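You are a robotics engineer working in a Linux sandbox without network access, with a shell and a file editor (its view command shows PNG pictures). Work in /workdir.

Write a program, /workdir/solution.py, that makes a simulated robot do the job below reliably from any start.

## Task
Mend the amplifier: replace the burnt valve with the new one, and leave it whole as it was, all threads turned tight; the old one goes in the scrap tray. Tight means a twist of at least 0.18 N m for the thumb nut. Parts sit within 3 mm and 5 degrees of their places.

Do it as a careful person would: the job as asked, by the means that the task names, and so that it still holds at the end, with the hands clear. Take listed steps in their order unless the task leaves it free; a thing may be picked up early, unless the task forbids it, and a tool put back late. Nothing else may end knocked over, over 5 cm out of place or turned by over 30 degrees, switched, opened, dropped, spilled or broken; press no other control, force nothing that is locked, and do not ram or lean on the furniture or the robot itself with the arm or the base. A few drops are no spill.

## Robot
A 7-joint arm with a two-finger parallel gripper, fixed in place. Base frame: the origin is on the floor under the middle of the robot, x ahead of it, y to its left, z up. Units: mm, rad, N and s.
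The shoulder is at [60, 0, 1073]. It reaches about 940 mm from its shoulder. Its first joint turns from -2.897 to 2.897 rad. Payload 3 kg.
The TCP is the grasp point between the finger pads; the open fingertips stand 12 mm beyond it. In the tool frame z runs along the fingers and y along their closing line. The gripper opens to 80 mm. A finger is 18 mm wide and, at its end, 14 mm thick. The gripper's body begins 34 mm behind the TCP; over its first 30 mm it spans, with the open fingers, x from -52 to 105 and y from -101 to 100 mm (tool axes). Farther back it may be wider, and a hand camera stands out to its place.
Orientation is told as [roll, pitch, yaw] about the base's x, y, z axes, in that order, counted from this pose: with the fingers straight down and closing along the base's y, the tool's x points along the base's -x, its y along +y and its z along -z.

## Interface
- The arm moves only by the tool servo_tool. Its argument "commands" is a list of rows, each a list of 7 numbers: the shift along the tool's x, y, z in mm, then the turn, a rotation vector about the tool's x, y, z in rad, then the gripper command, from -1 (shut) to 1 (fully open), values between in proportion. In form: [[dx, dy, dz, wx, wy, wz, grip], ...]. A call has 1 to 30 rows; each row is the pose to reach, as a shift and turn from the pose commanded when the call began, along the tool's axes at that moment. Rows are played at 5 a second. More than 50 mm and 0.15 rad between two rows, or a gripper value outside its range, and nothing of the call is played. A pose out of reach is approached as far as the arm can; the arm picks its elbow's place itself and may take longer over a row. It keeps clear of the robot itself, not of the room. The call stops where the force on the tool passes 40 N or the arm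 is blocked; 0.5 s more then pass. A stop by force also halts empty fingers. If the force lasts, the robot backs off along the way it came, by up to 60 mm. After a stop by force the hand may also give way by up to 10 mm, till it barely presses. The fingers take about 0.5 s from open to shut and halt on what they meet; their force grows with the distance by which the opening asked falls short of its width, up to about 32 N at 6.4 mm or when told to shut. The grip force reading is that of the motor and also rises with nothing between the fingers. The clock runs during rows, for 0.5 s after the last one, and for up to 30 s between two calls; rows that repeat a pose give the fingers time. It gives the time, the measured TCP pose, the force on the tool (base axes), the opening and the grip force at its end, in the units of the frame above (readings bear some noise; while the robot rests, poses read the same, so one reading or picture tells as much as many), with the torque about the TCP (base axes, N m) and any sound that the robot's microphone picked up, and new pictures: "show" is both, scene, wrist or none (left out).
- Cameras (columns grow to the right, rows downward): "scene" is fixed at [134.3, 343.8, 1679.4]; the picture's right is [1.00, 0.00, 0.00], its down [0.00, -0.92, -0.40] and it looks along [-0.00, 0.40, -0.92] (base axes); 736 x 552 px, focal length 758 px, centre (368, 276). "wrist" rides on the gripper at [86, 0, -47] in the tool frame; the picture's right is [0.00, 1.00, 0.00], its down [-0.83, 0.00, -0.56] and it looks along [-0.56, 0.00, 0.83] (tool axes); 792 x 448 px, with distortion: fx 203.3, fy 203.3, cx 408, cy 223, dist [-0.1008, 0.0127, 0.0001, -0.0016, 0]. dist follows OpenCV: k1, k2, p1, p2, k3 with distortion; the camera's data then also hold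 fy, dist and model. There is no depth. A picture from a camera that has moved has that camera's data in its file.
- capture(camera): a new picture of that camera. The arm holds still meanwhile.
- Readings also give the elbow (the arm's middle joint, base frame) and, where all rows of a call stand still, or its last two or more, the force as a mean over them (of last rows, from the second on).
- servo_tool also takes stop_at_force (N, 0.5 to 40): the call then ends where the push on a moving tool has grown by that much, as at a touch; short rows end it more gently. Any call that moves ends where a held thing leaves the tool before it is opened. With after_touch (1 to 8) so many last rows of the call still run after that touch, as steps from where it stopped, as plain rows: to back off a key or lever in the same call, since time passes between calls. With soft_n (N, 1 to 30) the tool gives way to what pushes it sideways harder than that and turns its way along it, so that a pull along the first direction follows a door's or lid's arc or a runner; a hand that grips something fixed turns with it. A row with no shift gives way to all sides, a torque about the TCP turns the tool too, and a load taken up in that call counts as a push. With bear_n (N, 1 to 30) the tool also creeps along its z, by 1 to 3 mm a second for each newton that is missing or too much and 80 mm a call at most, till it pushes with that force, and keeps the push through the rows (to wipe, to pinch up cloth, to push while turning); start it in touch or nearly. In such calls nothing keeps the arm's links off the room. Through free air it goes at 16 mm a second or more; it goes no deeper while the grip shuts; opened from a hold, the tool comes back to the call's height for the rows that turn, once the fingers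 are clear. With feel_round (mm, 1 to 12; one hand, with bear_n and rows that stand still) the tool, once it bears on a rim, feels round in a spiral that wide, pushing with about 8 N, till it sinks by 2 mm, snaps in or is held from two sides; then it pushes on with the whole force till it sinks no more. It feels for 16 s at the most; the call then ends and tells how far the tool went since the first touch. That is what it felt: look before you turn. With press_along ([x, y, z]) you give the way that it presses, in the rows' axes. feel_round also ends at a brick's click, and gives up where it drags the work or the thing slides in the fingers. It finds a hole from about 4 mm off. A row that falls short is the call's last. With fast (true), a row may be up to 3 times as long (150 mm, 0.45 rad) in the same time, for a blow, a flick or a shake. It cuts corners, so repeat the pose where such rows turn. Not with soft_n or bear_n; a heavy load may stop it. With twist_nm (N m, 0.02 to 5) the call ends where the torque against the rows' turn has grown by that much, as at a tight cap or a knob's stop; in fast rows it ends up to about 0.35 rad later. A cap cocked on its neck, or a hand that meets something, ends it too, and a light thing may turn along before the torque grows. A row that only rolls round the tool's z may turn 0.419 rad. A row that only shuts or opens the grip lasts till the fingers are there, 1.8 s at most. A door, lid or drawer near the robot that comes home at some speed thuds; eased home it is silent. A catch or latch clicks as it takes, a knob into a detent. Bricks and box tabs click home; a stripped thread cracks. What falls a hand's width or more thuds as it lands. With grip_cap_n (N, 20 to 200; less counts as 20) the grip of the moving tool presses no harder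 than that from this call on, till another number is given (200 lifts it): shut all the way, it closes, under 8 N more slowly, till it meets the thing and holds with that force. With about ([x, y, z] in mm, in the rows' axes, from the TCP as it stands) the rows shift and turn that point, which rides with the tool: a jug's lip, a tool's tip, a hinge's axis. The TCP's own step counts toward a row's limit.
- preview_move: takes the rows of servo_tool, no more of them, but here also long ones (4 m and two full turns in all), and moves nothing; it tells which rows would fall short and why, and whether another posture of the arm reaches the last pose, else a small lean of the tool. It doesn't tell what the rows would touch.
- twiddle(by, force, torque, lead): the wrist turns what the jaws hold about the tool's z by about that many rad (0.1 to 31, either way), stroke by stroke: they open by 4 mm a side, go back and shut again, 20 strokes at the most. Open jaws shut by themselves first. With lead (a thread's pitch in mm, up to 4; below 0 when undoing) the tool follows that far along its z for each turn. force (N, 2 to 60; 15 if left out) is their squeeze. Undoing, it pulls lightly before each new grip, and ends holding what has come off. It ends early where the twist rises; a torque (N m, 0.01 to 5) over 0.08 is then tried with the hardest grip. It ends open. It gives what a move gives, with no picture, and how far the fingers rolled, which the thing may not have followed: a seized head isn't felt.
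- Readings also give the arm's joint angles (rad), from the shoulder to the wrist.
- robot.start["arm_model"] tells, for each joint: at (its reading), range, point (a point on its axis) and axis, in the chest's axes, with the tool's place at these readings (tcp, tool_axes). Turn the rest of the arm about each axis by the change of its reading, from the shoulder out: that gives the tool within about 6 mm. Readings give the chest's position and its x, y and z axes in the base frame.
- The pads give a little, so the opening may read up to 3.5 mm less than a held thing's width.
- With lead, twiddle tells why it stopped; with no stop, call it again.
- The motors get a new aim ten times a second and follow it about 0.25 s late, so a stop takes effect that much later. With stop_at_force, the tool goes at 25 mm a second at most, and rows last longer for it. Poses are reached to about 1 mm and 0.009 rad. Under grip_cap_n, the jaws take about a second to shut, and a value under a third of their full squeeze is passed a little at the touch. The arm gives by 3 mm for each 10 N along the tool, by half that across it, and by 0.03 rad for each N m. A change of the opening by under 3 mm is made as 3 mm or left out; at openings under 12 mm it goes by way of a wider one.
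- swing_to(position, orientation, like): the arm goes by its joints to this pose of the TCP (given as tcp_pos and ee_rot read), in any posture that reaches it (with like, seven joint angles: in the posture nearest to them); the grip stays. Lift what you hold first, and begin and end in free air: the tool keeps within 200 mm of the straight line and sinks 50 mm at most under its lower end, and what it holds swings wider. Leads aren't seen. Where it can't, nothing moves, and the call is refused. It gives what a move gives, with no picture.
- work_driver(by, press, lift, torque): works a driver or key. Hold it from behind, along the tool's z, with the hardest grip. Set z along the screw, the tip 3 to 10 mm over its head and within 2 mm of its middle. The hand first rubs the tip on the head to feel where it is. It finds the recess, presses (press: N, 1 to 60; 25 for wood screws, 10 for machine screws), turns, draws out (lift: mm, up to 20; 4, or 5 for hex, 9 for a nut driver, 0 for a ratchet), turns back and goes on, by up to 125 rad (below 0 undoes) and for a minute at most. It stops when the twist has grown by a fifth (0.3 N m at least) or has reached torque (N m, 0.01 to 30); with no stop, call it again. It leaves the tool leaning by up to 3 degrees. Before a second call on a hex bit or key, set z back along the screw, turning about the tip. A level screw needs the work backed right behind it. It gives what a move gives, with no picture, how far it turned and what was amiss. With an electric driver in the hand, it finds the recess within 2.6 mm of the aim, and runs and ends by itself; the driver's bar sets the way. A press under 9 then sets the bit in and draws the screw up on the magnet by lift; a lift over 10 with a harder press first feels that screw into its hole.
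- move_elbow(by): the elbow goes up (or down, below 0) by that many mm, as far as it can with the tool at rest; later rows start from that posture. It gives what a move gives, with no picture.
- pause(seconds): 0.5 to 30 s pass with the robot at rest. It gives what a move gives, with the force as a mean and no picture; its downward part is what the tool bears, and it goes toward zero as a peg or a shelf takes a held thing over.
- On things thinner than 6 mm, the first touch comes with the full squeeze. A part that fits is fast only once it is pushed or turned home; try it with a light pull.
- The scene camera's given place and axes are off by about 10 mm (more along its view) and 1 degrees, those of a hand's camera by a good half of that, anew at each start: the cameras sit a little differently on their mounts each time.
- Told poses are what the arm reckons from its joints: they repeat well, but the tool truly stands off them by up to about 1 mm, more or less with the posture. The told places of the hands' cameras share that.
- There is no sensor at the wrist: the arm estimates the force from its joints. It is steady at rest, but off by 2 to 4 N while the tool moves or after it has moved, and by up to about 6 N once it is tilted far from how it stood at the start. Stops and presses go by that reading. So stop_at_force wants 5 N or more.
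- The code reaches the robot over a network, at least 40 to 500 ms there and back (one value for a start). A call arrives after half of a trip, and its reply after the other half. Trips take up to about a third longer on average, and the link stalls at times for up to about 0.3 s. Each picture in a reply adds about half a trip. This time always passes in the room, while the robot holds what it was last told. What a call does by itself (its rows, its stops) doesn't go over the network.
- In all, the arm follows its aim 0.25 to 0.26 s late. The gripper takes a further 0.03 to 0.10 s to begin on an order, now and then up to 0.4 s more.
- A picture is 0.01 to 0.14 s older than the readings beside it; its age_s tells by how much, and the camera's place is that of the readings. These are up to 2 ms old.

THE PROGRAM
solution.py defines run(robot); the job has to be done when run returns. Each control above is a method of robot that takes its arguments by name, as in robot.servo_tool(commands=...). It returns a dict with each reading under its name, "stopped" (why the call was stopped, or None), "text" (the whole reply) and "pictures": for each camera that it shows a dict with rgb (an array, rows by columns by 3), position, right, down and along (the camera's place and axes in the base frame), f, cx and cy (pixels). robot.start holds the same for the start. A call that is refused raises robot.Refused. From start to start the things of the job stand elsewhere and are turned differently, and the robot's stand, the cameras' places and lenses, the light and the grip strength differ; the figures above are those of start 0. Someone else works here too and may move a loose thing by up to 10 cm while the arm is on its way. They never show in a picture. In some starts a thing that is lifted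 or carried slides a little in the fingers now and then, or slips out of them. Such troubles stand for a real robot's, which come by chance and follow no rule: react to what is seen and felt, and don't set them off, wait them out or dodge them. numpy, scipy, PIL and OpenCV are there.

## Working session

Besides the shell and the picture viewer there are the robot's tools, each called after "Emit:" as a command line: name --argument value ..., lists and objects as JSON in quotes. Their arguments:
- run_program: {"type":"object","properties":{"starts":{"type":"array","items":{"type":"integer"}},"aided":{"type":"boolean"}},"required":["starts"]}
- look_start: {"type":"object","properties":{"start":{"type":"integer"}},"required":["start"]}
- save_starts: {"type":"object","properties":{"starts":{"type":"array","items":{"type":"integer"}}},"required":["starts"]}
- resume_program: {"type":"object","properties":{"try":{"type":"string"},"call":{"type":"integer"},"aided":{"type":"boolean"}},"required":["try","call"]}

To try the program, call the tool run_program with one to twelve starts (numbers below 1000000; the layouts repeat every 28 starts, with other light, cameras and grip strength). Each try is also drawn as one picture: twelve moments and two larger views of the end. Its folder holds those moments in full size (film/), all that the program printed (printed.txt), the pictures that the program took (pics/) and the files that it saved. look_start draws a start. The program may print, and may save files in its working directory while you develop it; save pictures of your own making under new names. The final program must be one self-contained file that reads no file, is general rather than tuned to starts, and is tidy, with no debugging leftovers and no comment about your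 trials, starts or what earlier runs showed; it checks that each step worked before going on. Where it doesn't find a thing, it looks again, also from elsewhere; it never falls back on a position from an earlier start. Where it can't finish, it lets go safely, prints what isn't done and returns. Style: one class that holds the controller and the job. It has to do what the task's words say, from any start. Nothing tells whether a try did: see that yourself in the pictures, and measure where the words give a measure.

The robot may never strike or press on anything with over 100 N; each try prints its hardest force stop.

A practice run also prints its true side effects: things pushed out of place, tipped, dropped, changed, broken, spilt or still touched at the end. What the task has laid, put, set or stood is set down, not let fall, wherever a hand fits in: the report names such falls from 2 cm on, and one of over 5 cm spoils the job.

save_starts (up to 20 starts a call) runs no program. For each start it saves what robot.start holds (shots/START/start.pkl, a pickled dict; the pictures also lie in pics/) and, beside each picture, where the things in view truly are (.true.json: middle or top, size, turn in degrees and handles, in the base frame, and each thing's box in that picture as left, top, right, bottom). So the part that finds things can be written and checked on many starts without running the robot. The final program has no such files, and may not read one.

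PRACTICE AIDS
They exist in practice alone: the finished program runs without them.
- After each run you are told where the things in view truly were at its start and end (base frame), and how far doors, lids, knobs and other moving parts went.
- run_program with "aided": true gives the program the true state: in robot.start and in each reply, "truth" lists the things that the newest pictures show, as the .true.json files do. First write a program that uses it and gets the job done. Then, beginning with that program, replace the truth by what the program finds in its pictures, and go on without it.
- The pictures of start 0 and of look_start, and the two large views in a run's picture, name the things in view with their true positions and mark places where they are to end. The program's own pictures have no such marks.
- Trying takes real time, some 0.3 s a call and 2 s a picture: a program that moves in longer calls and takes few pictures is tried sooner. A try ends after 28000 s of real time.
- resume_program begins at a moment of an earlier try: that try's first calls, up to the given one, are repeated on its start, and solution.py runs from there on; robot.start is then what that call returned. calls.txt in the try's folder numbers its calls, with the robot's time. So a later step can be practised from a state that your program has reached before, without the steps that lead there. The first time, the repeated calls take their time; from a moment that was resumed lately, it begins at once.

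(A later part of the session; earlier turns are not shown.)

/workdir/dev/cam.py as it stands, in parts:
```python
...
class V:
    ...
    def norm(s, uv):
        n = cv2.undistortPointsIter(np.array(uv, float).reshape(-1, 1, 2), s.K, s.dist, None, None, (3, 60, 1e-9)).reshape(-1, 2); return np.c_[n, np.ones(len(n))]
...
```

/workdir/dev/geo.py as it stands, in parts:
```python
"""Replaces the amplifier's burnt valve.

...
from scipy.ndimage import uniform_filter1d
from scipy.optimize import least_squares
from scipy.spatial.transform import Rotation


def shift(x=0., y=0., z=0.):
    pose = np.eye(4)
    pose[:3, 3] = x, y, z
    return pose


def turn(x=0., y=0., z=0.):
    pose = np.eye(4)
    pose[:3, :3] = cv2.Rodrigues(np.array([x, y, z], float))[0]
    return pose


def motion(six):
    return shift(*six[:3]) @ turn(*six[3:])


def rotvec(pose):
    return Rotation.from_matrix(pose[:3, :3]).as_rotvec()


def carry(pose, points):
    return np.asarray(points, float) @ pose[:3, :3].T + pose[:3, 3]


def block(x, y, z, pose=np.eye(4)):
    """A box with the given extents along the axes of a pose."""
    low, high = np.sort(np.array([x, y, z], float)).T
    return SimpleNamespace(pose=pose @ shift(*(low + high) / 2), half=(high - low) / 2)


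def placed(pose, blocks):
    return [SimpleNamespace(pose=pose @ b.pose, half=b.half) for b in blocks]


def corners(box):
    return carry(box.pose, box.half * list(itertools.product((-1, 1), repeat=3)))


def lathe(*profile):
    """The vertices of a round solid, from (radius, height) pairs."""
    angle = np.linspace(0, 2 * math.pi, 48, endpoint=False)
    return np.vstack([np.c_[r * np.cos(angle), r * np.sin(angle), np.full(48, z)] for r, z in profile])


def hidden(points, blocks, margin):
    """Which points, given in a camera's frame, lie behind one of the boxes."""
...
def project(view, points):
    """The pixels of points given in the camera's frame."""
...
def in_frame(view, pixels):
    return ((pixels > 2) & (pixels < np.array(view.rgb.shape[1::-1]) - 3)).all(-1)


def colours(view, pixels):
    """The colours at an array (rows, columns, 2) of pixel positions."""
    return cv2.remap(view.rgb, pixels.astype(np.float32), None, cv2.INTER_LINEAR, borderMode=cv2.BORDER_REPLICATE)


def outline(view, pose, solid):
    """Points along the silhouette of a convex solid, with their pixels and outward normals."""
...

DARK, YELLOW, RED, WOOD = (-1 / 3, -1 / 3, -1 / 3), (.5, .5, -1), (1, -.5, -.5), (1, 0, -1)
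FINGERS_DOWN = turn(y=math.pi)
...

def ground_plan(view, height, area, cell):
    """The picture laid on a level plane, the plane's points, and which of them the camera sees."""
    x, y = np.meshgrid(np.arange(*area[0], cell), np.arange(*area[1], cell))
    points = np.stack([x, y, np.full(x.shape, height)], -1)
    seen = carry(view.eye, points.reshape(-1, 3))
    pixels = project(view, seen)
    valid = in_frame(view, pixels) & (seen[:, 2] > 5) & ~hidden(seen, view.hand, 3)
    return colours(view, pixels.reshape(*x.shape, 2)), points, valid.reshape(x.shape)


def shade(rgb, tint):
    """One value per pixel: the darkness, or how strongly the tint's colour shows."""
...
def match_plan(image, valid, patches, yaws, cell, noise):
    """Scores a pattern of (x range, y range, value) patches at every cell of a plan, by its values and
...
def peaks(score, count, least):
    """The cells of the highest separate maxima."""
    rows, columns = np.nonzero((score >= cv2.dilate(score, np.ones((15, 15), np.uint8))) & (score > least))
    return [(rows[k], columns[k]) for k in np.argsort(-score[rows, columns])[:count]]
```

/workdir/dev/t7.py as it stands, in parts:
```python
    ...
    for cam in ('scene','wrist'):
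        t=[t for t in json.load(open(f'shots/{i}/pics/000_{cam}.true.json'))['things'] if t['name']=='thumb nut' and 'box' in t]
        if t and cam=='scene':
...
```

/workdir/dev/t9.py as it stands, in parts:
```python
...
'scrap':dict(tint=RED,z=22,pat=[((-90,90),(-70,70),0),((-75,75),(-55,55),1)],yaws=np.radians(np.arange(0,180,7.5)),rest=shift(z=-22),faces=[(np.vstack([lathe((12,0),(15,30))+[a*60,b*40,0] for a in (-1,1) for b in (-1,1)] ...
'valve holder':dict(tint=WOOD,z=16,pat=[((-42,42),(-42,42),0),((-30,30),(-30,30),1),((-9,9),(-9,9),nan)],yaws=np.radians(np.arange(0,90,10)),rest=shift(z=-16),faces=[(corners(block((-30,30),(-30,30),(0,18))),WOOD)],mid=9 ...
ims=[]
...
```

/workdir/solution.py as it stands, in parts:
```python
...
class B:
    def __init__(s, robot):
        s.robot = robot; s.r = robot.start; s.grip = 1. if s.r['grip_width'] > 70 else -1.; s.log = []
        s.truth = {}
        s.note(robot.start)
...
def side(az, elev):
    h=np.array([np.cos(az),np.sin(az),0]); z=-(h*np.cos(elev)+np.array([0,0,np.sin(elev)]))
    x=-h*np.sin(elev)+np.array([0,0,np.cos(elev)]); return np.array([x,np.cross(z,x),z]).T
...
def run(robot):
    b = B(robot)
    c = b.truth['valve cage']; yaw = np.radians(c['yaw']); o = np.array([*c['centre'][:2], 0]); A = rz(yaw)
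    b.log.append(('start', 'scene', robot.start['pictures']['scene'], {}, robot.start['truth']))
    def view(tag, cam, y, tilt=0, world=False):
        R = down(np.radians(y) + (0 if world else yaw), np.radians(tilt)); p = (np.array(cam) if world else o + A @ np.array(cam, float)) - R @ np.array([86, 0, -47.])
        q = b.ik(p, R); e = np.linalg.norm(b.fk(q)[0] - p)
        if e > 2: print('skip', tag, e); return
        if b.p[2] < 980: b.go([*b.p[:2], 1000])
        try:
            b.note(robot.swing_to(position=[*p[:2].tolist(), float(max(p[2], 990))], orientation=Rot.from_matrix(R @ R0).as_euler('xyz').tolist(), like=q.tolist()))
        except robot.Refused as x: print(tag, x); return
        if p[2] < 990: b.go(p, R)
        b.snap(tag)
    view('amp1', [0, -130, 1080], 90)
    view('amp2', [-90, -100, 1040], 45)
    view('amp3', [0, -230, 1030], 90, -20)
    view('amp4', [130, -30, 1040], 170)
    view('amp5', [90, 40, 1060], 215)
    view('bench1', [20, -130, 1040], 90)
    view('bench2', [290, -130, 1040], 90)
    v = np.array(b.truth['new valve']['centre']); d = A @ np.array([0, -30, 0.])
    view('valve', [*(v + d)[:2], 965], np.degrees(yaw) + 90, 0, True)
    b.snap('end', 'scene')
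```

View /workdir/v/a.png

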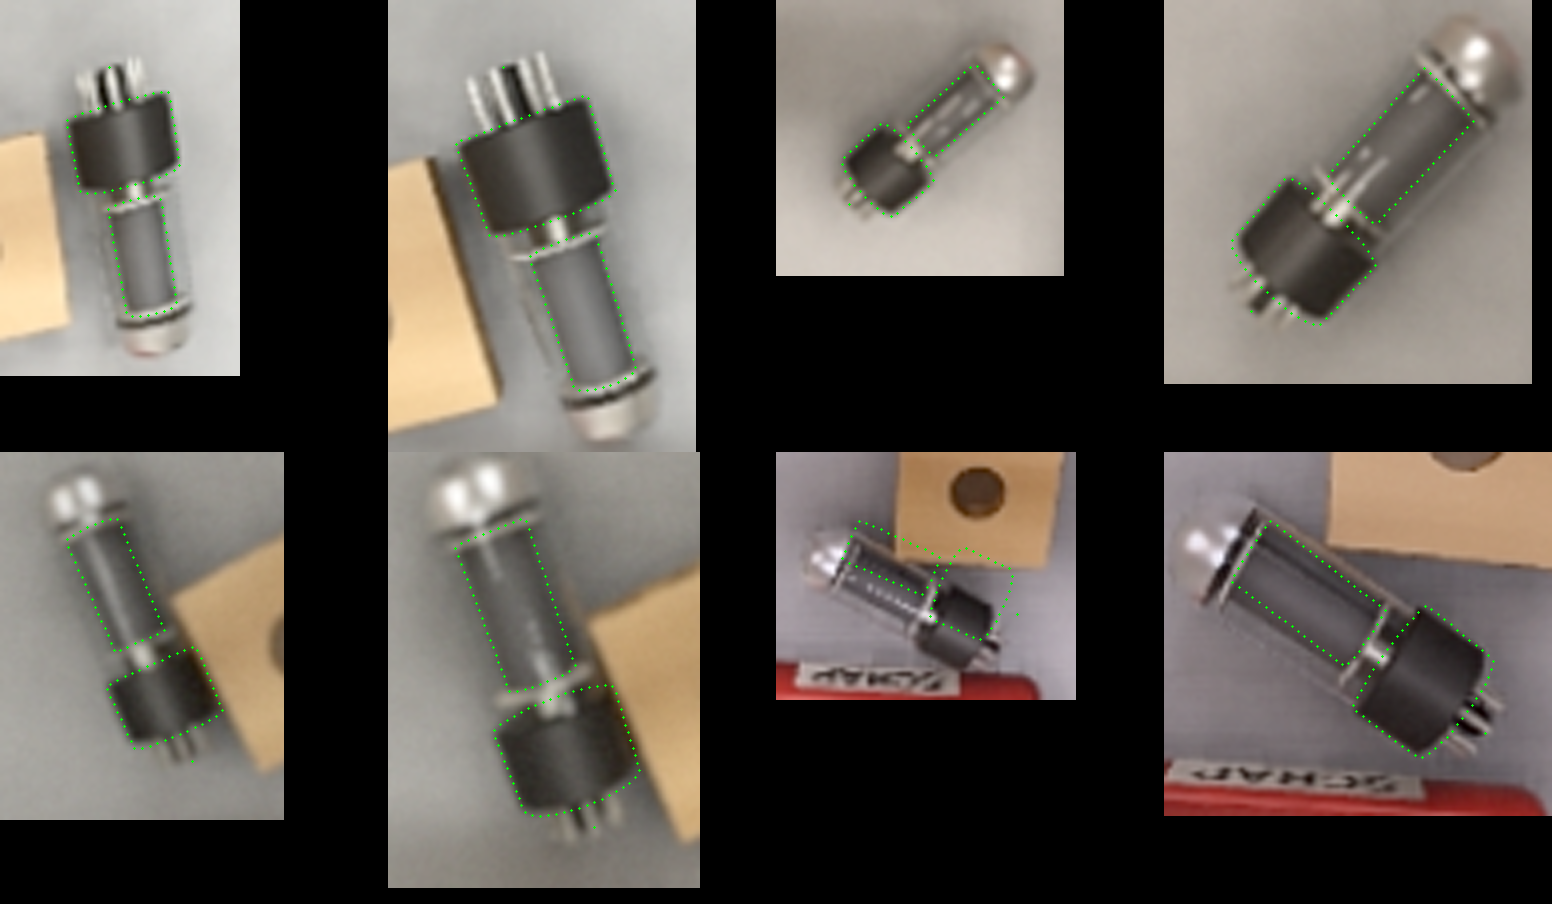

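```bash
cd /workdir && cat runs/016_start0/printed.txt | cut -c1-200; cat runs/015_start0/printed.txt | cut -c1-330 | tail -12; cat dev/e7.py dev/e8.py; cut -c1-220 runs/012_start0/printed.txt | tail -22
```

```text
free+ yaw 72.5 Mz -0.02 F [0.0, 0.7, 1.6] nut -108.0 cage 0.0 None []
free+ yaw 71.1 Mz 0.06 F [0.4, 1.7, 0.9] nut -108.0 cage 0.0 None []
free+ yaw 69.3 Mz 0.0 F [0.5, 1.5, -0.3] nut -108.0 cage 0.0 None []
free- yaw 70.9 Mz -0.12 F [1.2, 0.7, 0.6] nut -108.0 cage 0.0 None []
free- yaw 72.6 Mz -0.11 F [1.8, -0.6, 0.4] nut -108.0 cage 0.0 None []
free- yaw 74.1 Mz -0.02 F [0.7, 0.3, 1.2] nut -108.0 cage 0.0 None []
shut yaw 74.0 Mz 0.06 F [1.2, -1.4, 2.2] nut -108.0 cage 0.0 None []
undo yaw 75.7 Mz -0.07 F [4.2, 0.8, 0.7] nut -106.0 cage 0.0 None []
undo yaw 77.3 Mz -0.24 F [6.1, -1.5, 0.7] nut -105.0 cage 0.0 None []
undo yaw 79.1 Mz -0.13 F [8.1, 0.7, 0.4] nut -103.0 cage 0.0 None []
undo yaw 80.9 Mz -0.14 F [7.8, 1.0, 0.5] nut -101.0 cage 0.0 None []
do yaw 79.3 Mz 0.1 F [6.2, -0.8, 1.0] nut -102.0 cage 0.0 None []
do yaw 77.1 Mz 0.26 F [4.4, 1.3, -0.2] nut -103.0 cage 0.0 None []
do yaw 75.0 Mz 0.41 F [4.9, 1.2, 0.3] nut -105.0 cage 0.0 None []
do yaw 72.7 Mz 0.17 F [5.0, 0.1, 0.3] nut -107.0 cage 0.0 None []
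do yaw 70.4 Mz 0.26 F [4.1, 0.2, 0.8] nut -109.0 cage 0.0 None []
do yaw 68.0 Mz 0.22 F [5.4, 1.1, 0.2] nut -111.0 cage 0.0 None []
do yaw 65.8 Mz 0.38 F [5.0, 1.9, 0.0] nut -113.0 cage 0.0 None []
do yaw 63.7 Mz 0.28 F [5.3, 1.7, 1.3] nut -115.0 cage 0.0 None []
do yaw 61.5 Mz 0.24 F [4.3, 1.3, 0.6] nut -116.0 cage 0.0 None []
do yaw 58.9 Mz 0.4 F [4.8, 1.3, 1.2] nut -118.0 cage 0.0 None []
do yaw 56.6 Mz 0.51 F [5.1, -0.5, 2.4] nut -118.0 cage 0.0 None []
do yaw 54.2 Mz 0.29 F [6.5, 0.7, 1.1] nut -119.0 cage 0.0 None []
do yaw 52.0 Mz 0.4 F [2.1, 0.3, 0.3] nut -119.0 cage 0.0 None []
do yaw 49.5 Mz 0.24 F [3.5, -0.4, 0.4] nut -119.0 cage 0.0 None []
do yaw 47.4 Mz 0.27 F [3.8, -4.0, 1.7] nut -120.0 cage 0.0 None []
do yaw 44.9 Mz 0.15 F [2.8, -1.4, -1.0] nut -120.0 cage 0.0 None []
[0, 2] [-0.3  2.  -0.5] [-0.4  3.  -2.2] [0.8, -1.6, 1.6] [40.0, 709.0, 911.0] 0 -78.0 stopped in row 4: the force on
[-3, 0] [-2.4  0.   0.2] [-2.8  0.  -2.2] [2.6, 0.8, 0.3] [37.0, 707.0, 911.0] 0 -78.0 stopped in row 5: the force on
[0, -3] [-0.5 -2.8  0.2] [ 0.1 -2.5 -2.9] [1.7, 2.1, 2.9] [40.0, 704.0, 910.0] 0 -78.0 stopped in row 5: the force on
[0, 0] [ 0.3 -0.5 -0.3] [  0.   -0.5 -10.5] [0.3, 0.1, 1.2] [40.0, 706.0, 903.0] 0 -78.0 stopped in row 7: the force on
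0 [40.1, 705.9, 908.6] F [-0.7, 0.5, 2.0] M [0.1, -0.18, 0.03] w 39.5 [40.0, 706.0, 901.0] 0 -74.0 None ['fingers rolled: 12.497', 'strokes: 6']
588.0 [0.0, 0.0, 1.639] [1.272, 0.702, 0.41, 1.529, -0.316, 0.977, 0.136]
1 [40.4, 706.1, 905.9] F [0.4, 1.5, 1.8] M [-0.02, -0.13, 0.15] w 40.6 [40.0, 706.0, 900.0] 0 -71.0 None ['fingers rolled: 12.497', 'strokes: 6']
639.1 [-0.008, -0.011, 1.698] [1.239, 0.71, 0.452, 1.541, -0.365, 0.962, 0.105]
2 [40.0, 705.4, 903.5] F [2.5, 1.7, 1.6] M [-0.06, 0.12, 0.3] w 39.5 [40.0, 706.0, 898.0] 0 -69.0 None ['fingers rolled: 12.497', 'strokes: 6']
689.6 [-0.021, -0.014, 1.763] [1.222, 0.716, 0.475, 1.548, -0.398, 0.955, 0.061]
3 [40.4, 706.2, 903.1] F [0.9, 0.4, -0.1] M [0.18, -0.07, 0.07] w 40.2 [40.0, 706.0, 898.0] 0 -108.0 the twist at the wrist rose to the torque asked for ['fingers rolled: 1.344', 'strokes: 2']
706.9 [-0.003, -0.021, 1.164] [1.297, 0.695, 0.375, 1.55, -0.309, 0.937, 0.611]
def run(robot):
    b = B(robot); b.grip = -1
    dn = b.R.T @ np.array([0, 0, -1.])
    for k in range(10):
        b.rel(dn * 1.5, n=1, show='wrist' if k % 2 else 'none'); short(b, k)
        if b.r['force'][2] > 29: break
    b.jaws(40, show='wrist'); short(b, 'open'); b.rel([0, 0, -50], n=2); b.go(b.p + [0, 0, 150]); R = down(np.pi/2); b.swing([76, 706, 1000], R); b.jaws(0)
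    b.go([76, 706, 900], R); b.go([76, 706, 880], R, step=3, stop_at_force=6, show='wrist'); short(b, 'touch')
    for k in range(10):
        b.rel([0, 0, 1.5], n=1, show='wrist' if k % 2 else 'none'); short(b, k)
        if b.r['force'][2] > 29: break
    b.go([76, 706, 930], R); b.jaws(80); b.snap('seated')
def run(robot):
    b = B(robot); b.grip = -1
    R = b.R; p0 = np.array([75.6, 705.5, 868.])
    for off in ([0, 0], [1, 0], [-1, 0], [0, 1], [0, -1], [2, 0], [-2, 0], [0, 2], [0, -2], [3, 0], [0, -3]):
        p = p0 + [*off, 0]
        b.go(p, R, hold=1); q = b.p
        b.go(p - [0, 0, 14], R, step=1.5, stop_at_force=7, show='wrist'); t = b.truth['new valve']
        print(off, (q - p0).round(1), (b.p - p0).round(1), b.r['force'], t['centre'], t['tilt'])
        b.go(b.p + [0, 0, 10], step=3)
    for off in ([3, 0], [0, -3], [-2.5, 2.5]):
        p = p0 + [*off, -3]
        b.go(p, R, hold=1); dn = b.R.T @ np.array([0, 0, -1.])
        b.rel([0, 0, 0], n=3, bear_n=9, feel_round=5, press_along=dn.tolist(), show='wrist'); short(b, off)
        b.go(b.p + [0, 0, 10], step=3)
0 [75.6, 706.4, 850.3] F [-1.9, -5.6, 14.8] M [0.17, 0.15, -0.17] w 26.9 [76.0, 706.0, 833.0] 0 -61.0 None ['heard: snap']
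1 [75.7, 706.4, 850.3] F [-2.1, -7.4, 17.5] M [0.1, 0.19, -0.17] w 26.9 [76.0, 706.0, 833.0] 0 -61.0 None []
2 [75.7, 706.4, 850.3] F [-0.9, -8.8, 21.9] M [0.04, 0.16, -0.15] w 26.9 [76.0, 706.0, 833.0] 0 -61.0 None []
3 [75.8, 706.4, 850.2] F [-2.1, -9.7, 24.1] M [-0.01, 0.18, -0.16] w 26.9 [76.0, 706.0, 833.0] 0 -61.0 None []
4 [75.8, 706.4, 850.2] F [-0.9, -11.1, 28.3] M [-0.06, 0.17, -0.14] w 26.9 [76.0, 706.0, 833.0] 0 -61.0 None []
5 [75.8, 706.5, 850.2] F [-0.9, -12.0, 30.6] M [-0.06, 0.16, -0.17] w 26.9 [76.0, 706.0, 833.0] 0 -61.0 None []
open [76.1, 706.4, 850.2] F [0.4, -1.3, 1.7] M [0.3, -0.06, -0.11] w 39.9 [76.0, 706.0, 833.0] 0 -61.0 None []
swing [ 1.53  0.55  0.02  1.46 -0.01  1.12 -0.02] [1.518, 0.552, 0.038, 1.468, -0.024, 1.121, -0.009] 361.8 [ 0.  -0.1  0.1]
touch [75.8, 706.2, 890.1] F [0.1, 0.6, 3.5] M [0.15, 0.07, 0.15] w 0.0 [76.0, 706.0, 833.0] 1 -61.0 stopped in row 6: the force on the tool changed by as much as was asked; the commanded pose now lies on the row's line,
0 [75.9, 706.3, 890.1] F [0.3, -0.2, 6.3] M [0.12, 0.07, 0.15] w 0.0 [76.0, 706.0, 833.0] 1 -61.0 None []
1 [75.9, 706.3, 890.1] F [0.2, -0.8, 8.1] M [0.09, 0.07, 0.16] w 0.0 [76.0, 706.0, 833.0] 1 -61.0 None []
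2 [75.9, 706.6, 890.1] F [0.3, -2.0, 11.6] M [0.07, 0.08, 0.16] w 0.0 [76.0, 706.0, 833.0] 1 -61.0 None []
3 [76.0, 706.8, 890.3] F [0.3, -2.4, 13.3] M [0.03, 0.06, 0.14] w 0.0 [76.0, 707.0, 833.0] 1 -61.0 None []
4 [76.0, 706.7, 890.3] F [0.2, -1.9, 15.7] M [0.05, 0.07, 0.16] w 0.0 [76.0, 707.0, 833.0] 1 -61.0 None []
5 [76.0, 706.7, 890.3] F [0.2, -2.5, 17.4] M [0.03, 0.07, 0.16] w 0.0 [76.0, 707.0, 833.0] 1 -61.0 None []
6 [76.0, 706.8, 890.3] F [0.2, -3.6, 20.8] M [-0.01, 0.06, 0.17] w 0.0 [76.0, 707.0, 833.0] 1 -61.0 None []
7 [76.0, 707.0, 890.3] F [0.2, -4.4, 22.7] M [-0.03, 0.06, 0.15] w 0.0 [76.0, 707.0, 833.0] 1 -61.0 None []
8 [76.0, 707.4, 890.3] F [0.3, -5.1, 26.1] M [-0.06, 0.07, 0.17] w 0.0 [76.0, 707.0, 833.0] 1 -61.0 None []
9 [75.9, 707.8, 890.3] F [-0.1, -5.6, 27.7] M [-0.12, 0.09, 0.12] w 0.0 [76.0, 707.0, 833.0] 2 -61.0 None []
```

```bash
cd /workdir && python - <<'E'
s=open('dev/geo.py').read()
s=s[:s.index("DARK, YELLOW, RED, WOOD =")]+s[s.index("def ground_plan"):]
s=s.replace("from scipy.optimize import least_squares\n","")
s=s.replace("def shift(x=0.","""DARK, YELLOW, RED, WOOD, BEIGE = (-1 / 3, -1 / 3, -1 / 3), (.5, .5, -1), (1, -.5, -.5), (1, 0, -1), (.5, .5, -.7)


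def shift(x=0.""",1).replace("Rotation\n\n\nDARK","Rotation\n\nDARK")
open('dev/p1.py','w').write(s)
E
cat > dev/p2.py <<'E'


def skin(blocks, spacing):
    """Points spread over the faces of boxes."""
    clouds = []
    for box in blocks:
        axes = [np.linspace(-1, 1, int(2 * half / spacing) + 2) for half in box.half]
        grid = np.stack(np.meshgrid(*axes), -1).reshape(-1, 3)
        clouds.append(carry(box.pose, grid[abs(grid).max(1) == 1] * box.half))
    return np.vstack(clouds)


def clearance(points, blocks):
    """The least distance from points to boxes, negative inside one."""
    least = 99.
    for box in blocks:
        outside = abs(carry(inv(box.pose), points)) - box.half
        outside = outside[outside.max(1) < max(least, 0)]
        if len(outside):
            least = min(least, (norm(outside.clip(0), axis=1) + outside.max(1).clip(max=0)).min())
    return least


def overhead(x, y, z, yaw, tilt=0.):
    """A tool pose with the fingers down and the camera looking toward yaw."""
    return shift(x, y, z) @ turn(z=yaw) @ turn(y=tilt) @ FINGERS_DOWN


def sideways(height, azimuth, slope):
    """A tool pose on an upright part's axis, coming from azimuth and pointing down by slope, camera on top."""
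    return shift(z=height) @ turn(z=azimuth) @ turn(y=-math.pi / 2 - slope)


def finger_blocks(opening):
    return [block((-9, 9), (side * (opening / 2 + inner), side * (opening / 2 + outer)), z) for side in (-1, 1)
            for inner, outer, z in ((0, 14, (-10, 12)), (2, 23, (-22, -10)), (6, 31, (-34, -22)))]


def hand_points(opening):
    return np.vstack([skin(finger_blocks(opening), 4), HAND_BODY])


FINGERS_DOWN = turn(y=math.pi)
CAMERA_AT = (86, 0, -47)
PALM = block((-52, 32), (-101, 101), (-110, -34))
HAND_BODY = np.vstack([skin([block((-54, 34), (-103, 103), (-70, -32)), block((34, 110), (-24, 24), (-70, -32))], 10),
                       skin([block((-54, 34), (-103, 103), (-110, -70)), block((-55, 55), (-55, 55), (-230, -110))], 25)])

DECK, CAGE_TOP, CRUISE = 58, 150, 290
SOCKET = shift(36, 0, 47)
THREAD_PITCH, THREAD_LENGTH, TIGHT = .8, 5.5, .18
AMPLIFIER = [block((-135, 135), (-38, 122), (0, DECK)), block((2, 60), (-56, -38), (0, 44)),
             block((64, 118), (64, 112), (DECK, 106)), block((-124, -54), (62, 114), (DECK, 120)),
             block((-14, 14), (74, 102), (DECK, 110)), block((-50, -22), (-14, 14), (DECK, 128))]
STUD = block((-2.5, 2.5), (-2.5, 2.5), (DECK, 163))
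BENCH = block((-700, 900), (-210, 500), (-60, -2))
NEIGHBOURS = block((465, 900), (-210, 300), (0, 50))
FREE_BENCH = ((-165, 430), (-195, 115))
SEARCH_AREA = ((-200, 480), (-240, 200))
BENCH_VIEWS = [(20, -130, 300, 1.57), (290, -130, 300, 1.57)]
SPARE_VIEWS = [(150, -200, 280, 1.57), (340, 20, 280, 3.), (-110, -120, 280, .6), (90, 40, 320, 3.75)]

VALVE_BASE, VALVE_PLATE = (lathe((15.8, 11), (15.8, 32)), DARK), (lathe((8.5, 40), (8.5, 74)), DARK)
VALVE_DOME = (lathe(*[(14 * math.cos(a), 80 + 11 * math.sin(a)) for a in np.linspace(0, 1.5, 8)]), None)
VALVE = SimpleNamespace(
    width=27.5, blocks=[block((-10, 10), (-10, 10), (0, 11)), block((-14, 14), (-15, 15), (11, 91))],
    faces=[VALVE_BASE, VALVE_PLATE, VALVE_DOME], held_faces=[VALVE_BASE, VALVE_DOME],
    tint=DARK, level=15.5, rest=turn(y=math.pi / 2 + .035) @ shift(z=-40.5), yaws=np.radians(range(0, 360, 6)),
    pattern=[((-40, 34), (-22, 22), 0), ((-10, 34), (-14, 14), .15), ((-30, -8), (-16, 16), 1),
             ((0, 34), (-8.5, 8.5), .5), ((-7, 0), (-8, 8), np.nan)])
CAGE_BLOCK = block((-60, 60), (-27, 27), (0, 92))
HOLDER_BLOCK = block((-30, 30), (-30, 30), (0, 18))
PARTS = {
    'new valve': VALVE,
    'burnt valve': VALVE,
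    'nut': SimpleNamespace(
        width=25, blocks=[block((-11, 11), (-11, 11), (0, 16))], faces=[(lathe((12.5, 0), (12.5, 16)), YELLOW)],
        tint=YELLOW, level=10, rest=shift(z=-10), yaws=[0.],
        pattern=[((-21, 21), (-21, 21), 0), ((-13, 13), (-6, 6), 1), ((-6, 6), (-13, 13), 1), ((-10, 10), (-10, 10), 1)]),
    'cage': SimpleNamespace(
        width=54, blocks=[CAGE_BLOCK], faces=[(corners(CAGE_BLOCK), DARK)],
        tint=DARK, level=85, rest=shift(z=-85), yaws=np.radians(range(0, 180, 6)),
        pattern=[((-76, 76), (-42, 42), 0), ((-62, 62), (-29, 29), 1)]),
    'tray': SimpleNamespace(
        blocks=[block((-75, 75), (-55, 55), (0, 2))] + [block((70 * k, 75 * k), (-55, 55), (0, 30)) for k in (-1, 1)]
        + [block((-75, 75), (50 * k, 55 * k), (0, 30)) for k in (-1, 1)],
        faces=[(np.vstack([lathe((13, 0), (14.5, 30)) + [60 * a, 40 * b, 0] for a in (-1, 1) for b in (-1, 1)]), RED)],
        tint=RED, level=22, rest=shift(z=-22), yaws=np.radians(range(0, 180, 6)),
        pattern=[((-90, 90), (-70, 70), 0), ((-75, 75), (-55, 55), 1)]),
    'holder': SimpleNamespace(
        blocks=[HOLDER_BLOCK], faces=[(corners(HOLDER_BLOCK), WOOD)],
        tint=WOOD, level=16, rest=shift(z=-16), yaws=np.radians(range(0, 90, 10)),
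        pattern=[((-42, 42), (-42, 42), 0), ((-30, 30), (-30, 30), 1), ((-9, 9), (-9, 9), np.nan)]),
}

# The closed amplifier as it shows in a picture: its outlines, and patches with their darkness.
CLOSED_CAGE = placed(shift(z=DECK), [CAGE_BLOCK])
AMPLIFIER_FACES = [(lathe((12.5, CAGE_TOP), (12.5, CAGE_TOP + 16)), YELLOW), (corners(CLOSED_CAGE[0]), DARK),
                   (corners(block((-135, 135), (-38, 122), (DECK, DECK))), None),
                   (corners(block((-135, 135), (-38, -38), (8, DECK))), BEIGE)]
AMPLIFIER_SHADES = np.array([
    (a, b, z, darkness) for x, y, z, darkness in (
        ((-55, 55), (18, 24), CAGE_TOP, 1), ((-55, 55), (-24, -18), CAGE_TOP, 1), ((-57, -30), (-24, 24), CAGE_TOP, 1),
        ((30, 57), (-24, 24), CAGE_TOP, 1), ((68, 114), (74, 100), 106, 1), ((-120, -58), (74, 100), 120, 1),
        ((85, 130), (-33, 30), DECK, 0), ((-130, -85), (-33, 30), DECK, 0), ((-50, -20), (108, 118), DECK, 0),
        ((25, 55), (108, 118), DECK, 0), ((-125, 125), (-38, -38), 50, -.3), ((-125, 125), (-90, -70), 0, -.2))
    for a in np.linspace(*x, 6) for b in np.linspace(*y, 3)])
E
cat > dev/p3.py <<'E'


class Mender:
    """Controls the arm and does the job."""

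    def __init__(self, robot):
        self.robot = robot
        self.reply = robot.start
        self.arm = robot.start['arm_model']
        self.limits = np.array(self.arm['range'])
        self.chest = shift(*robot.start['chest position']) @ np.block(
            [[np.array(robot.start['chest axes']).T, np.zeros((3, 1))], [np.zeros((1, 3)), 1]])
        self.opening = 80.
        self.frame = np.eye(4)   # the amplifier in the robot's base frame
        self.mount = np.eye(4)   # the hand camera's true pose, seen from its told pose
        self.where = {}          # poses of the things that are not in the hand
        self.home = {}           # poses of the parts as they sat on the amplifier
        self.held = None         # the name of the part in the hand
        self.in_hand = None      # its pose in the tool frame
        self.side = None         # how the hand comes at the valve socket

    # ---- Readings

    @property
    def tool(self):
        pose = shift(*self.reply['tcp_pos'])
        pose[:3, :3] = Rotation.from_euler('xyz', self.reply['ee_rot']).as_matrix()
        return inv(self.frame) @ pose @ FINGERS_DOWN

    @property
    def load(self):
        """The pose of the part in the hand."""
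        return self.tool @ self.in_hand

    def view(self, picture, on_hand=True):
        told = shift(*picture['position'])
        told[:3, :3] = Rotation.from_matrix(np.array([picture[k] for k in ('right', 'down', 'along')]).T).as_matrix()
        eye = inv(told @ self.mount if on_hand else told) @ self.frame
        return SimpleNamespace(
            rgb=picture['rgb'].astype(np.float32), told=told, eye=eye,
            focal=np.array([picture['f'], picture.get('fy', picture['f'])]),
            centre=np.array([picture['cx'], picture['cy']]), dist=picture.get('dist', [0.] * 5),
            hand=placed(eye @ self.tool, finger_blocks(self.reply['grip_width']) + [PALM]) if on_hand else [])

    def look(self, camera='wrist'):
        return self.view(self.robot.capture(camera=camera)['pictures'][camera], camera == 'wrist')

    # ---- The arm's kinematics

    def links(self, joints):
        """The tool's pose, and each joint's axis and a point on it."""
        pose, axes, points = inv(self.frame) @ self.chest, [], []
        for angle, at, axis, point in zip(joints, self.arm['at'], self.arm['axis'], self.arm['point']):
            axes.append(pose[:3, :3] @ axis)
            points.append(carry(pose, point))
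            step = turn(*np.multiply(axis, angle - at))
            step[:3, 3] = point - step[:3, :3] @ point
            pose = pose @ step
        tool = shift(*self.arm['tcp'])
        tool[:3, :3] = np.array(self.arm['tool_axes']).T
        return pose @ tool, np.array(axes), np.array(points)

    def posture(self, goal, seed=None):
        """Joint angles that reach a pose well inside their ranges, or None."""
        middle, half = self.limits.mean(1), np.ptp(self.limits, axis=1) / 2
        x, y, _ = (self.frame @ goal)[:3, 3] - self.chest[:3, 3] - self.arm['point'][0]
        wrists = [0] if goal[2, 2] < -.7 else [-1.8, 1.8]
        seeds = [[math.atan2(y, x), .3, 0, 1.9, wrist, .9, roll] for wrist in wrists for roll in (-2.7, -.8, 1.1)]
        best, least = None, np.inf
        for joints in np.array(seeds if seed is None else [seed], float):
            for step in range(45):
                tool, axes, points = self.links(joints)
                miss = np.r_[(goal - tool)[:3, 3] / 300, rotvec(goal @ inv(tool))]
                slope = np.vstack([np.cross(axes, tool[:3, 3] - points).T / 300, axes.T])
                inverse = slope.T @ inv(slope @ slope.T + 1e-3 * np.eye(6))
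                strain = (joints - middle) / half
                relax = (-strain ** 9 - [0, 0, .25 * joints[2], 0, 0, 0, 0]) * .4 * (step < 38)
                change = inverse @ miss + relax - inverse @ (slope @ relax)
                joints = np.clip(joints + change / max(1, abs(change).max() / .4), *(self.limits + [.08, -.08]).T)
            cost = (strain ** 10).sum() + .1 * joints[2] ** 2
            if norm(miss) < .003 and cost < least:
                best, least = joints, cost
        return best

    def arm_points(self, joints):
        """Points on the forearm and wrist."""
        tool, _, points = self.links(joints)
        spine = np.vstack([np.linspace(points[3], points[5], 8), np.linspace(points[5], carry(tool, (0, 0, -210)), 3)])
        ball = np.array([p for p in itertools.product((-1, 0, 1), repeat=3) if any(p)])
        return (spine[:, None] + 62 * ball / norm(ball, axis=1, keepdims=True)).reshape(-1, 3)

    def obstacles(self, *ignored):
        behind = max([128.] + [max(corners(b)[:, 1]) + 5 for b in self.blocks_of('tray')])
        leaflet = block((-300, 900), (0, 200), (0, 310), shift(y=behind) @ turn(x=-.45))
        things = [b for name in self.where if name not in ignored for b in self.blocks_of(name)]
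        return AMPLIFIER + [STUD, BENCH, NEIGHBOURS, leaflet] + things

    def blocks_of(self, name):
        return placed(self.where[name], PARTS[name].blocks) if name in self.where else []

    # ---- Motion

    def play(self, rows, **options):
        """Plays rows of shifts and turns in the tool frame. Returns whether they ran to their end."""
        commands = [[*map(float, row), self.opening / 40 - 1] for row in rows]
        self.reply = self.robot.servo_tool(commands=commands, **options)
        return not self.reply['stopped']

    def jaws(self, opening):
        self.opening = float(opening)
        self.play(np.zeros((2, 6)))

    def nudge(self, x=0., y=0., z=0., yaw=0., **options):
        """A small step from the commanded pose, along the amplifier's axes."""
        axes = self.tool[:3, :3].T
        return self.play([np.r_[axes @ (x, y, z), axes @ (0, 0, yaw)]], **options)

    def move(self, goal, step=30., **options):
        """Goes straight to a pose. Returns whether nothing stopped the arm."""
        for _ in range(8):
            way = inv(self.tool) @ goal
            way = np.r_[way[:3, 3], rotvec(way)]
            count = max(1, math.ceil(max(norm(way[:3]) / step, norm(way[3:]) / .14)))
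            if not self.play([way * k / count for k in range(1, min(count, 30) + 1)], **options):
                return False
            if count <= 30:
                break
        return True

    def miss(self, goal):
        """How far the tool is from a pose, with a degree counted as a millimetre."""
        way = inv(self.tool) @ goal
        return max(norm(way[:3, 3]), math.degrees(norm(rotvec(way))))

    def arrive(self, goal, within=1.5):
        """Goes straight to a pose through free air and settles there."""
        for _ in range(4):
            if self.miss(goal) < within or not self.move(goal):
                break
        self.check_grip()
        if self.miss(goal) > 4:
            raise RuntimeError('the arm could not reach its goal')

    def feel(self, goal, force=8., step=1.5):
        """Creeps to a pose. Returns whether something stopped the hand twice at the same place."""
        last = None
        for _ in range(5):
            if self.move(goal, step, stop_at_force=force):
                self.check_grip()
                return False
            self.check_grip()
            if last is not None and norm((self.tool - last)[:3, 3]) < 1:
                break
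            last = self.tool
        return True

    def rise(self, height):
        if self.tool[2, 3] < height - 3:
            self.move(shift(z=height - self.tool[2, 3]) @ self.tool)
        self.check_grip()

    def swing(self, goal, joints):
        pose = self.frame @ goal
        self.reply = self.robot.swing_to(
            position=pose[:3, 3].tolist(), like=joints.tolist(),
            orientation=Rotation.from_matrix((pose @ FINGERS_DOWN)[:3, :3]).as_euler('xyz').tolist())

    def travel(self, goal, joints=None, within=1.5):
        """Goes up, swings over at the lowest height that clears everything, and comes down to a pose."""
        joints = self.posture(goal, joints)
        if joints is None:
            raise RuntimeError('a pose is out of reach')
        start, blocks = self.tool, self.obstacles()
        points = hand_points(self.reply['grip_width'])[::3]
        if self.held:
            points = np.vstack([points, carry(self.in_hand, skin(PARTS[self.held].blocks, 10))])
        lowest = min(start[2, 3], goal[2, 3])
        for height in np.arange(lowest, max(lowest + 1, CRUISE + 100), 25):
            ends = [shift(z=max(0, height - pose[2, 3])) @ pose for pose in (start, goal)]
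            first, last = self.posture(ends[0], self.reply['joint angles']), self.posture(ends[1], joints)
            if last is None:
                continue
            path = np.linspace(self.reply['joint angles'] if first is None else first, last, 25)
            if all(clearance(np.vstack([carry(self.links(q)[0], points), self.arm_points(q)]), blocks) > 22
                   for q in path):
                self.rise(height)
                try:
                    self.swing(ends[1], last)
                except self.robot.Refused:
                    start = self.tool
                    continue
                self.check_grip()
                if self.miss(ends[1]) > 10:
                    raise RuntimeError('the arm was stopped on its way')
                return self.arrive(goal, within)
        raise RuntimeError('there is no free way to a pose')

    def look_from(self, x, y, z, yaw, tilt=0.):
        """A picture with the hand camera at that place, or None if it can't get there."""
        for change in (0, .5, -.5):
            goal = shift(x, y, z) @ overhead(0, 0, 0, yaw + change, tilt) @ shift(*np.negative(CAMERA_AT))
            if clearance(carry(goal, hand_points(self.opening)), self.obstacles()) > 15 and \
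                    self.posture(goal) is not None:
                self.travel(goal)
                return self.look()
        return None

    # ---- Finding the amplifier

    def spot_amplifier(self, view):
        """The amplifier's pose in the view's frame of reference, or None. It shows by its nut on the dark cage."""
        eye = inv(view.eye)[:3, 3]
        level = (inv(self.frame) @ self.chest)[2, 3] - 170
        reach = (eye[2] - level) * 1.6
        rgb, points, valid = ground_plan(view, level, [(c - reach, c + reach) for c in eye[:2]], 3)
        score, _ = match_plan(shade(rgb, YELLOW), valid, PARTS['nut'].pattern, [0.], 3, .05)
        best, highest = None, .5
        darkness = AMPLIFIER_SHADES[:, 3]
        for cell in peaks(score, 10, .25):
            poses = [shift(*eye + (points[cell] - eye) * scale) @ turn(z=yaw) @ shift(z=-CAGE_TOP - 12)
                     for scale in np.linspace(.7, 1.3, 19) for yaw in np.radians(range(0, 360, 5))]
            pixels = np.array([project(view, carry(view.eye @ pose, AMPLIFIER_SHADES[:, :3])) for pose in poses])
            seen = shade(colours(view, pixels), DARK)
            likeness = seen @ (darkness - darkness.mean()) / len(darkness) / darkness.std() / np.sqrt(seen.var(1) + .01)
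            if likeness.max() > .4:
                guess = poses[likeness.argmax()]
                x, share = fit_outlines([view], lambda x, v: v.eye @ guess @ shift(*x[:3]) @ turn(z=x[3]),
                                        AMPLIFIER_FACES, [30, 30, 60, .1], (12, 8, 4, 2), AMPLIFIER + CLOSED_CAGE)
                if share > highest:
                    best, highest = guess @ shift(*x[:3]) @ turn(z=x[3]), share
        return best

    def sightings(self):
        """Yields poses of the amplifier in the base frame: from the first pictures, then from a sweep of the arm."""
        start, pictures = self.tool, self.robot.start['pictures']
        views = [self.view(pictures['scene'], False), self.view(pictures['wrist'])]
        for angle in (None, .7, -.7, 1.4, -1.4, 2.1, -2.1):
            if angle is not None:
                self.frame, self.where = np.eye(4), {}
                goal = turn(z=angle) @ start
                joints = self.posture(goal)
                if joints is None:
                    continue
                self.rise(start[2, 3])
                self.swing(goal, joints)
                views = [self.look('scene'), self.look()]
            yield from [pose for pose in [self.spot_amplifier(view) for view in views] if pose is not None]

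    def find_amplifier(self):
        """Makes the amplifier the frame of reference and calibrates the hand camera on it."""
        for self.frame in self.sightings():
            self.where = {'cage': shift(z=DECK), 'nut': shift(z=CAGE_TOP)}
            view = self.look_from(0, -150, 370, 1.57)
            pose = view and self.spot_amplifier(view)
            if pose is not None and norm(pose[:3, 3]) < 120:
                self.frame = self.frame @ pose
                if self.calibrate([view]):
                    return
        raise RuntimeError('the amplifier was not found')

    def calibrate(self, views):
        spots = [(-110, -70, 290, .3), (0, -250, 250, 1.57, -.5), (120, -30, 290, 3.), (80, 60, 310, 3.9),
                 (-30, -20, 310, 1.57, .35), (-70, 50, 310, -.7)] + BENCH_VIEWS
        views = views + [view for view in (self.look_from(*spot) for spot in spots) if view]
        share = 0
        for count, reaches in ((1, (20, 10)), (2, (10, 6)), (4, (5, 3, 2, 2))):
            x, share = fit_outlines(
                views, lambda x, v: inv(v.told @ self.mount @ motion(x)) @ self.frame @ shift(*x[6:9]) @ turn(z=x[9]),
                AMPLIFIER_FACES[:count], [5] * 3 + [.01] * 3 + [10] * 3 + [.05], reaches, AMPLIFIER + CLOSED_CAGE)
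            self.mount, self.frame = self.mount @ motion(x), self.frame @ shift(*x[6:9]) @ turn(z=x[9])
        for view in views:
            view.eye = inv(view.told @ self.mount) @ self.frame
        if share < .6 or len(views) < 5:
            self.mount = np.eye(4)
            return False
        self.note_things(views[-2:], ('tray', 'holder', 'new valve'))
        return True

    # ---- Finding loose things

    def refine(self, name, pose, views, reaches=(4, 3, 2), rise=.3):
        """Fits a resting thing's place and yaw to the views. Returns its pose and how well it fits."""
        def moved(x):
            return shift(*pose[:3, 3] + x[:3]) @ turn(z=x[3]) @ shift(*-pose[:3, 3]) @ pose

        blockers = placed(inv(pose), AMPLIFIER + (self.blocks_of('cage') if name != 'cage' else []))
        x, share = fit_outlines(views, lambda x, view: view.eye @ moved(x), PARTS[name].faces,
                                [5, 5, rise, .15 if name != 'nut' else 1e-6], reaches, blockers)
        return moved(x), share

    def is_burnt(self, pose, view):
        """Whether a valve's glass is brown."""
        glass = np.array([(0, 0, z) for z in range(44, 72, 2)])
        red, _, blue = np.median(colours(view, project(view, carry(view.eye @ pose, glass))[None])[0], 0)
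        return red > 1.45 * blue

    def spot(self, name, views, area=SEARCH_AREA, floor=0.):
        """The pose of a thing that rests at that height within the area, or None."""
        part, best, highest = PARTS[name], None, .3
        for view in views:
            rgb, points, valid = ground_plan(view, floor + part.level, area, 2)
            blocks = AMPLIFIER + (self.blocks_of('cage') if name != 'cage' else [])
            valid &= ~hidden(carry(view.eye, points.reshape(-1, 3)), placed(view.eye, blocks), 0).reshape(valid.shape)
            if valid.sum() < 200:
                continue
            score, yaws = match_plan(shade(rgb, part.tint), valid, part.pattern, part.yaws, 2, .08)
            for cell in peaks(score, 3, .35):
                pose, share = self.refine(name, shift(*points[cell]) @ turn(z=yaws[cell]) @ part.rest, views,
                                          (4, 3, 2) if part is VALVE else (10, 5, 3, 2))
                if part is VALVE and self.is_burnt(pose, view) != (name == 'burnt valve'):
                    continue
                if share * score[cell] > highest:
                    best, highest = pose, share * score[cell]
        return best

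    def note_things(self, views, names):
        for name in names:
            pose = self.spot(name, views)
            if pose is not None:
                self.where[name] = pose
            else:
                self.where.pop(name, None)

    def locate(self, name):
        """Looks closely at a loose thing, and searches the bench if it isn't where it was."""
        views = []
        for spots in [[], BENCH_VIEWS] + [[spot] for spot in SPARE_VIEWS]:
            if spots:
                views = views[-1:] + [view for view in (self.look_from(*spot) for spot in spots) if view]
                self.note_things(views, [name])
            if name in self.where:
                x, y, _ = carry(self.where[name], corners(PARTS[name].blocks[-1]).mean(0))
                height = 290 if name in ('cage', 'tray') else 225
                close = [self.look_from(x + dx, y - 45, height, yaw) for dx, yaw in ((-35, 1.2), (35, 1.95))]
                close = [view for view in close if view]
                pose = self.spot(name, close, ((x - 150, x + 150), (y - 150, y + 150)))
                if pose is not None:
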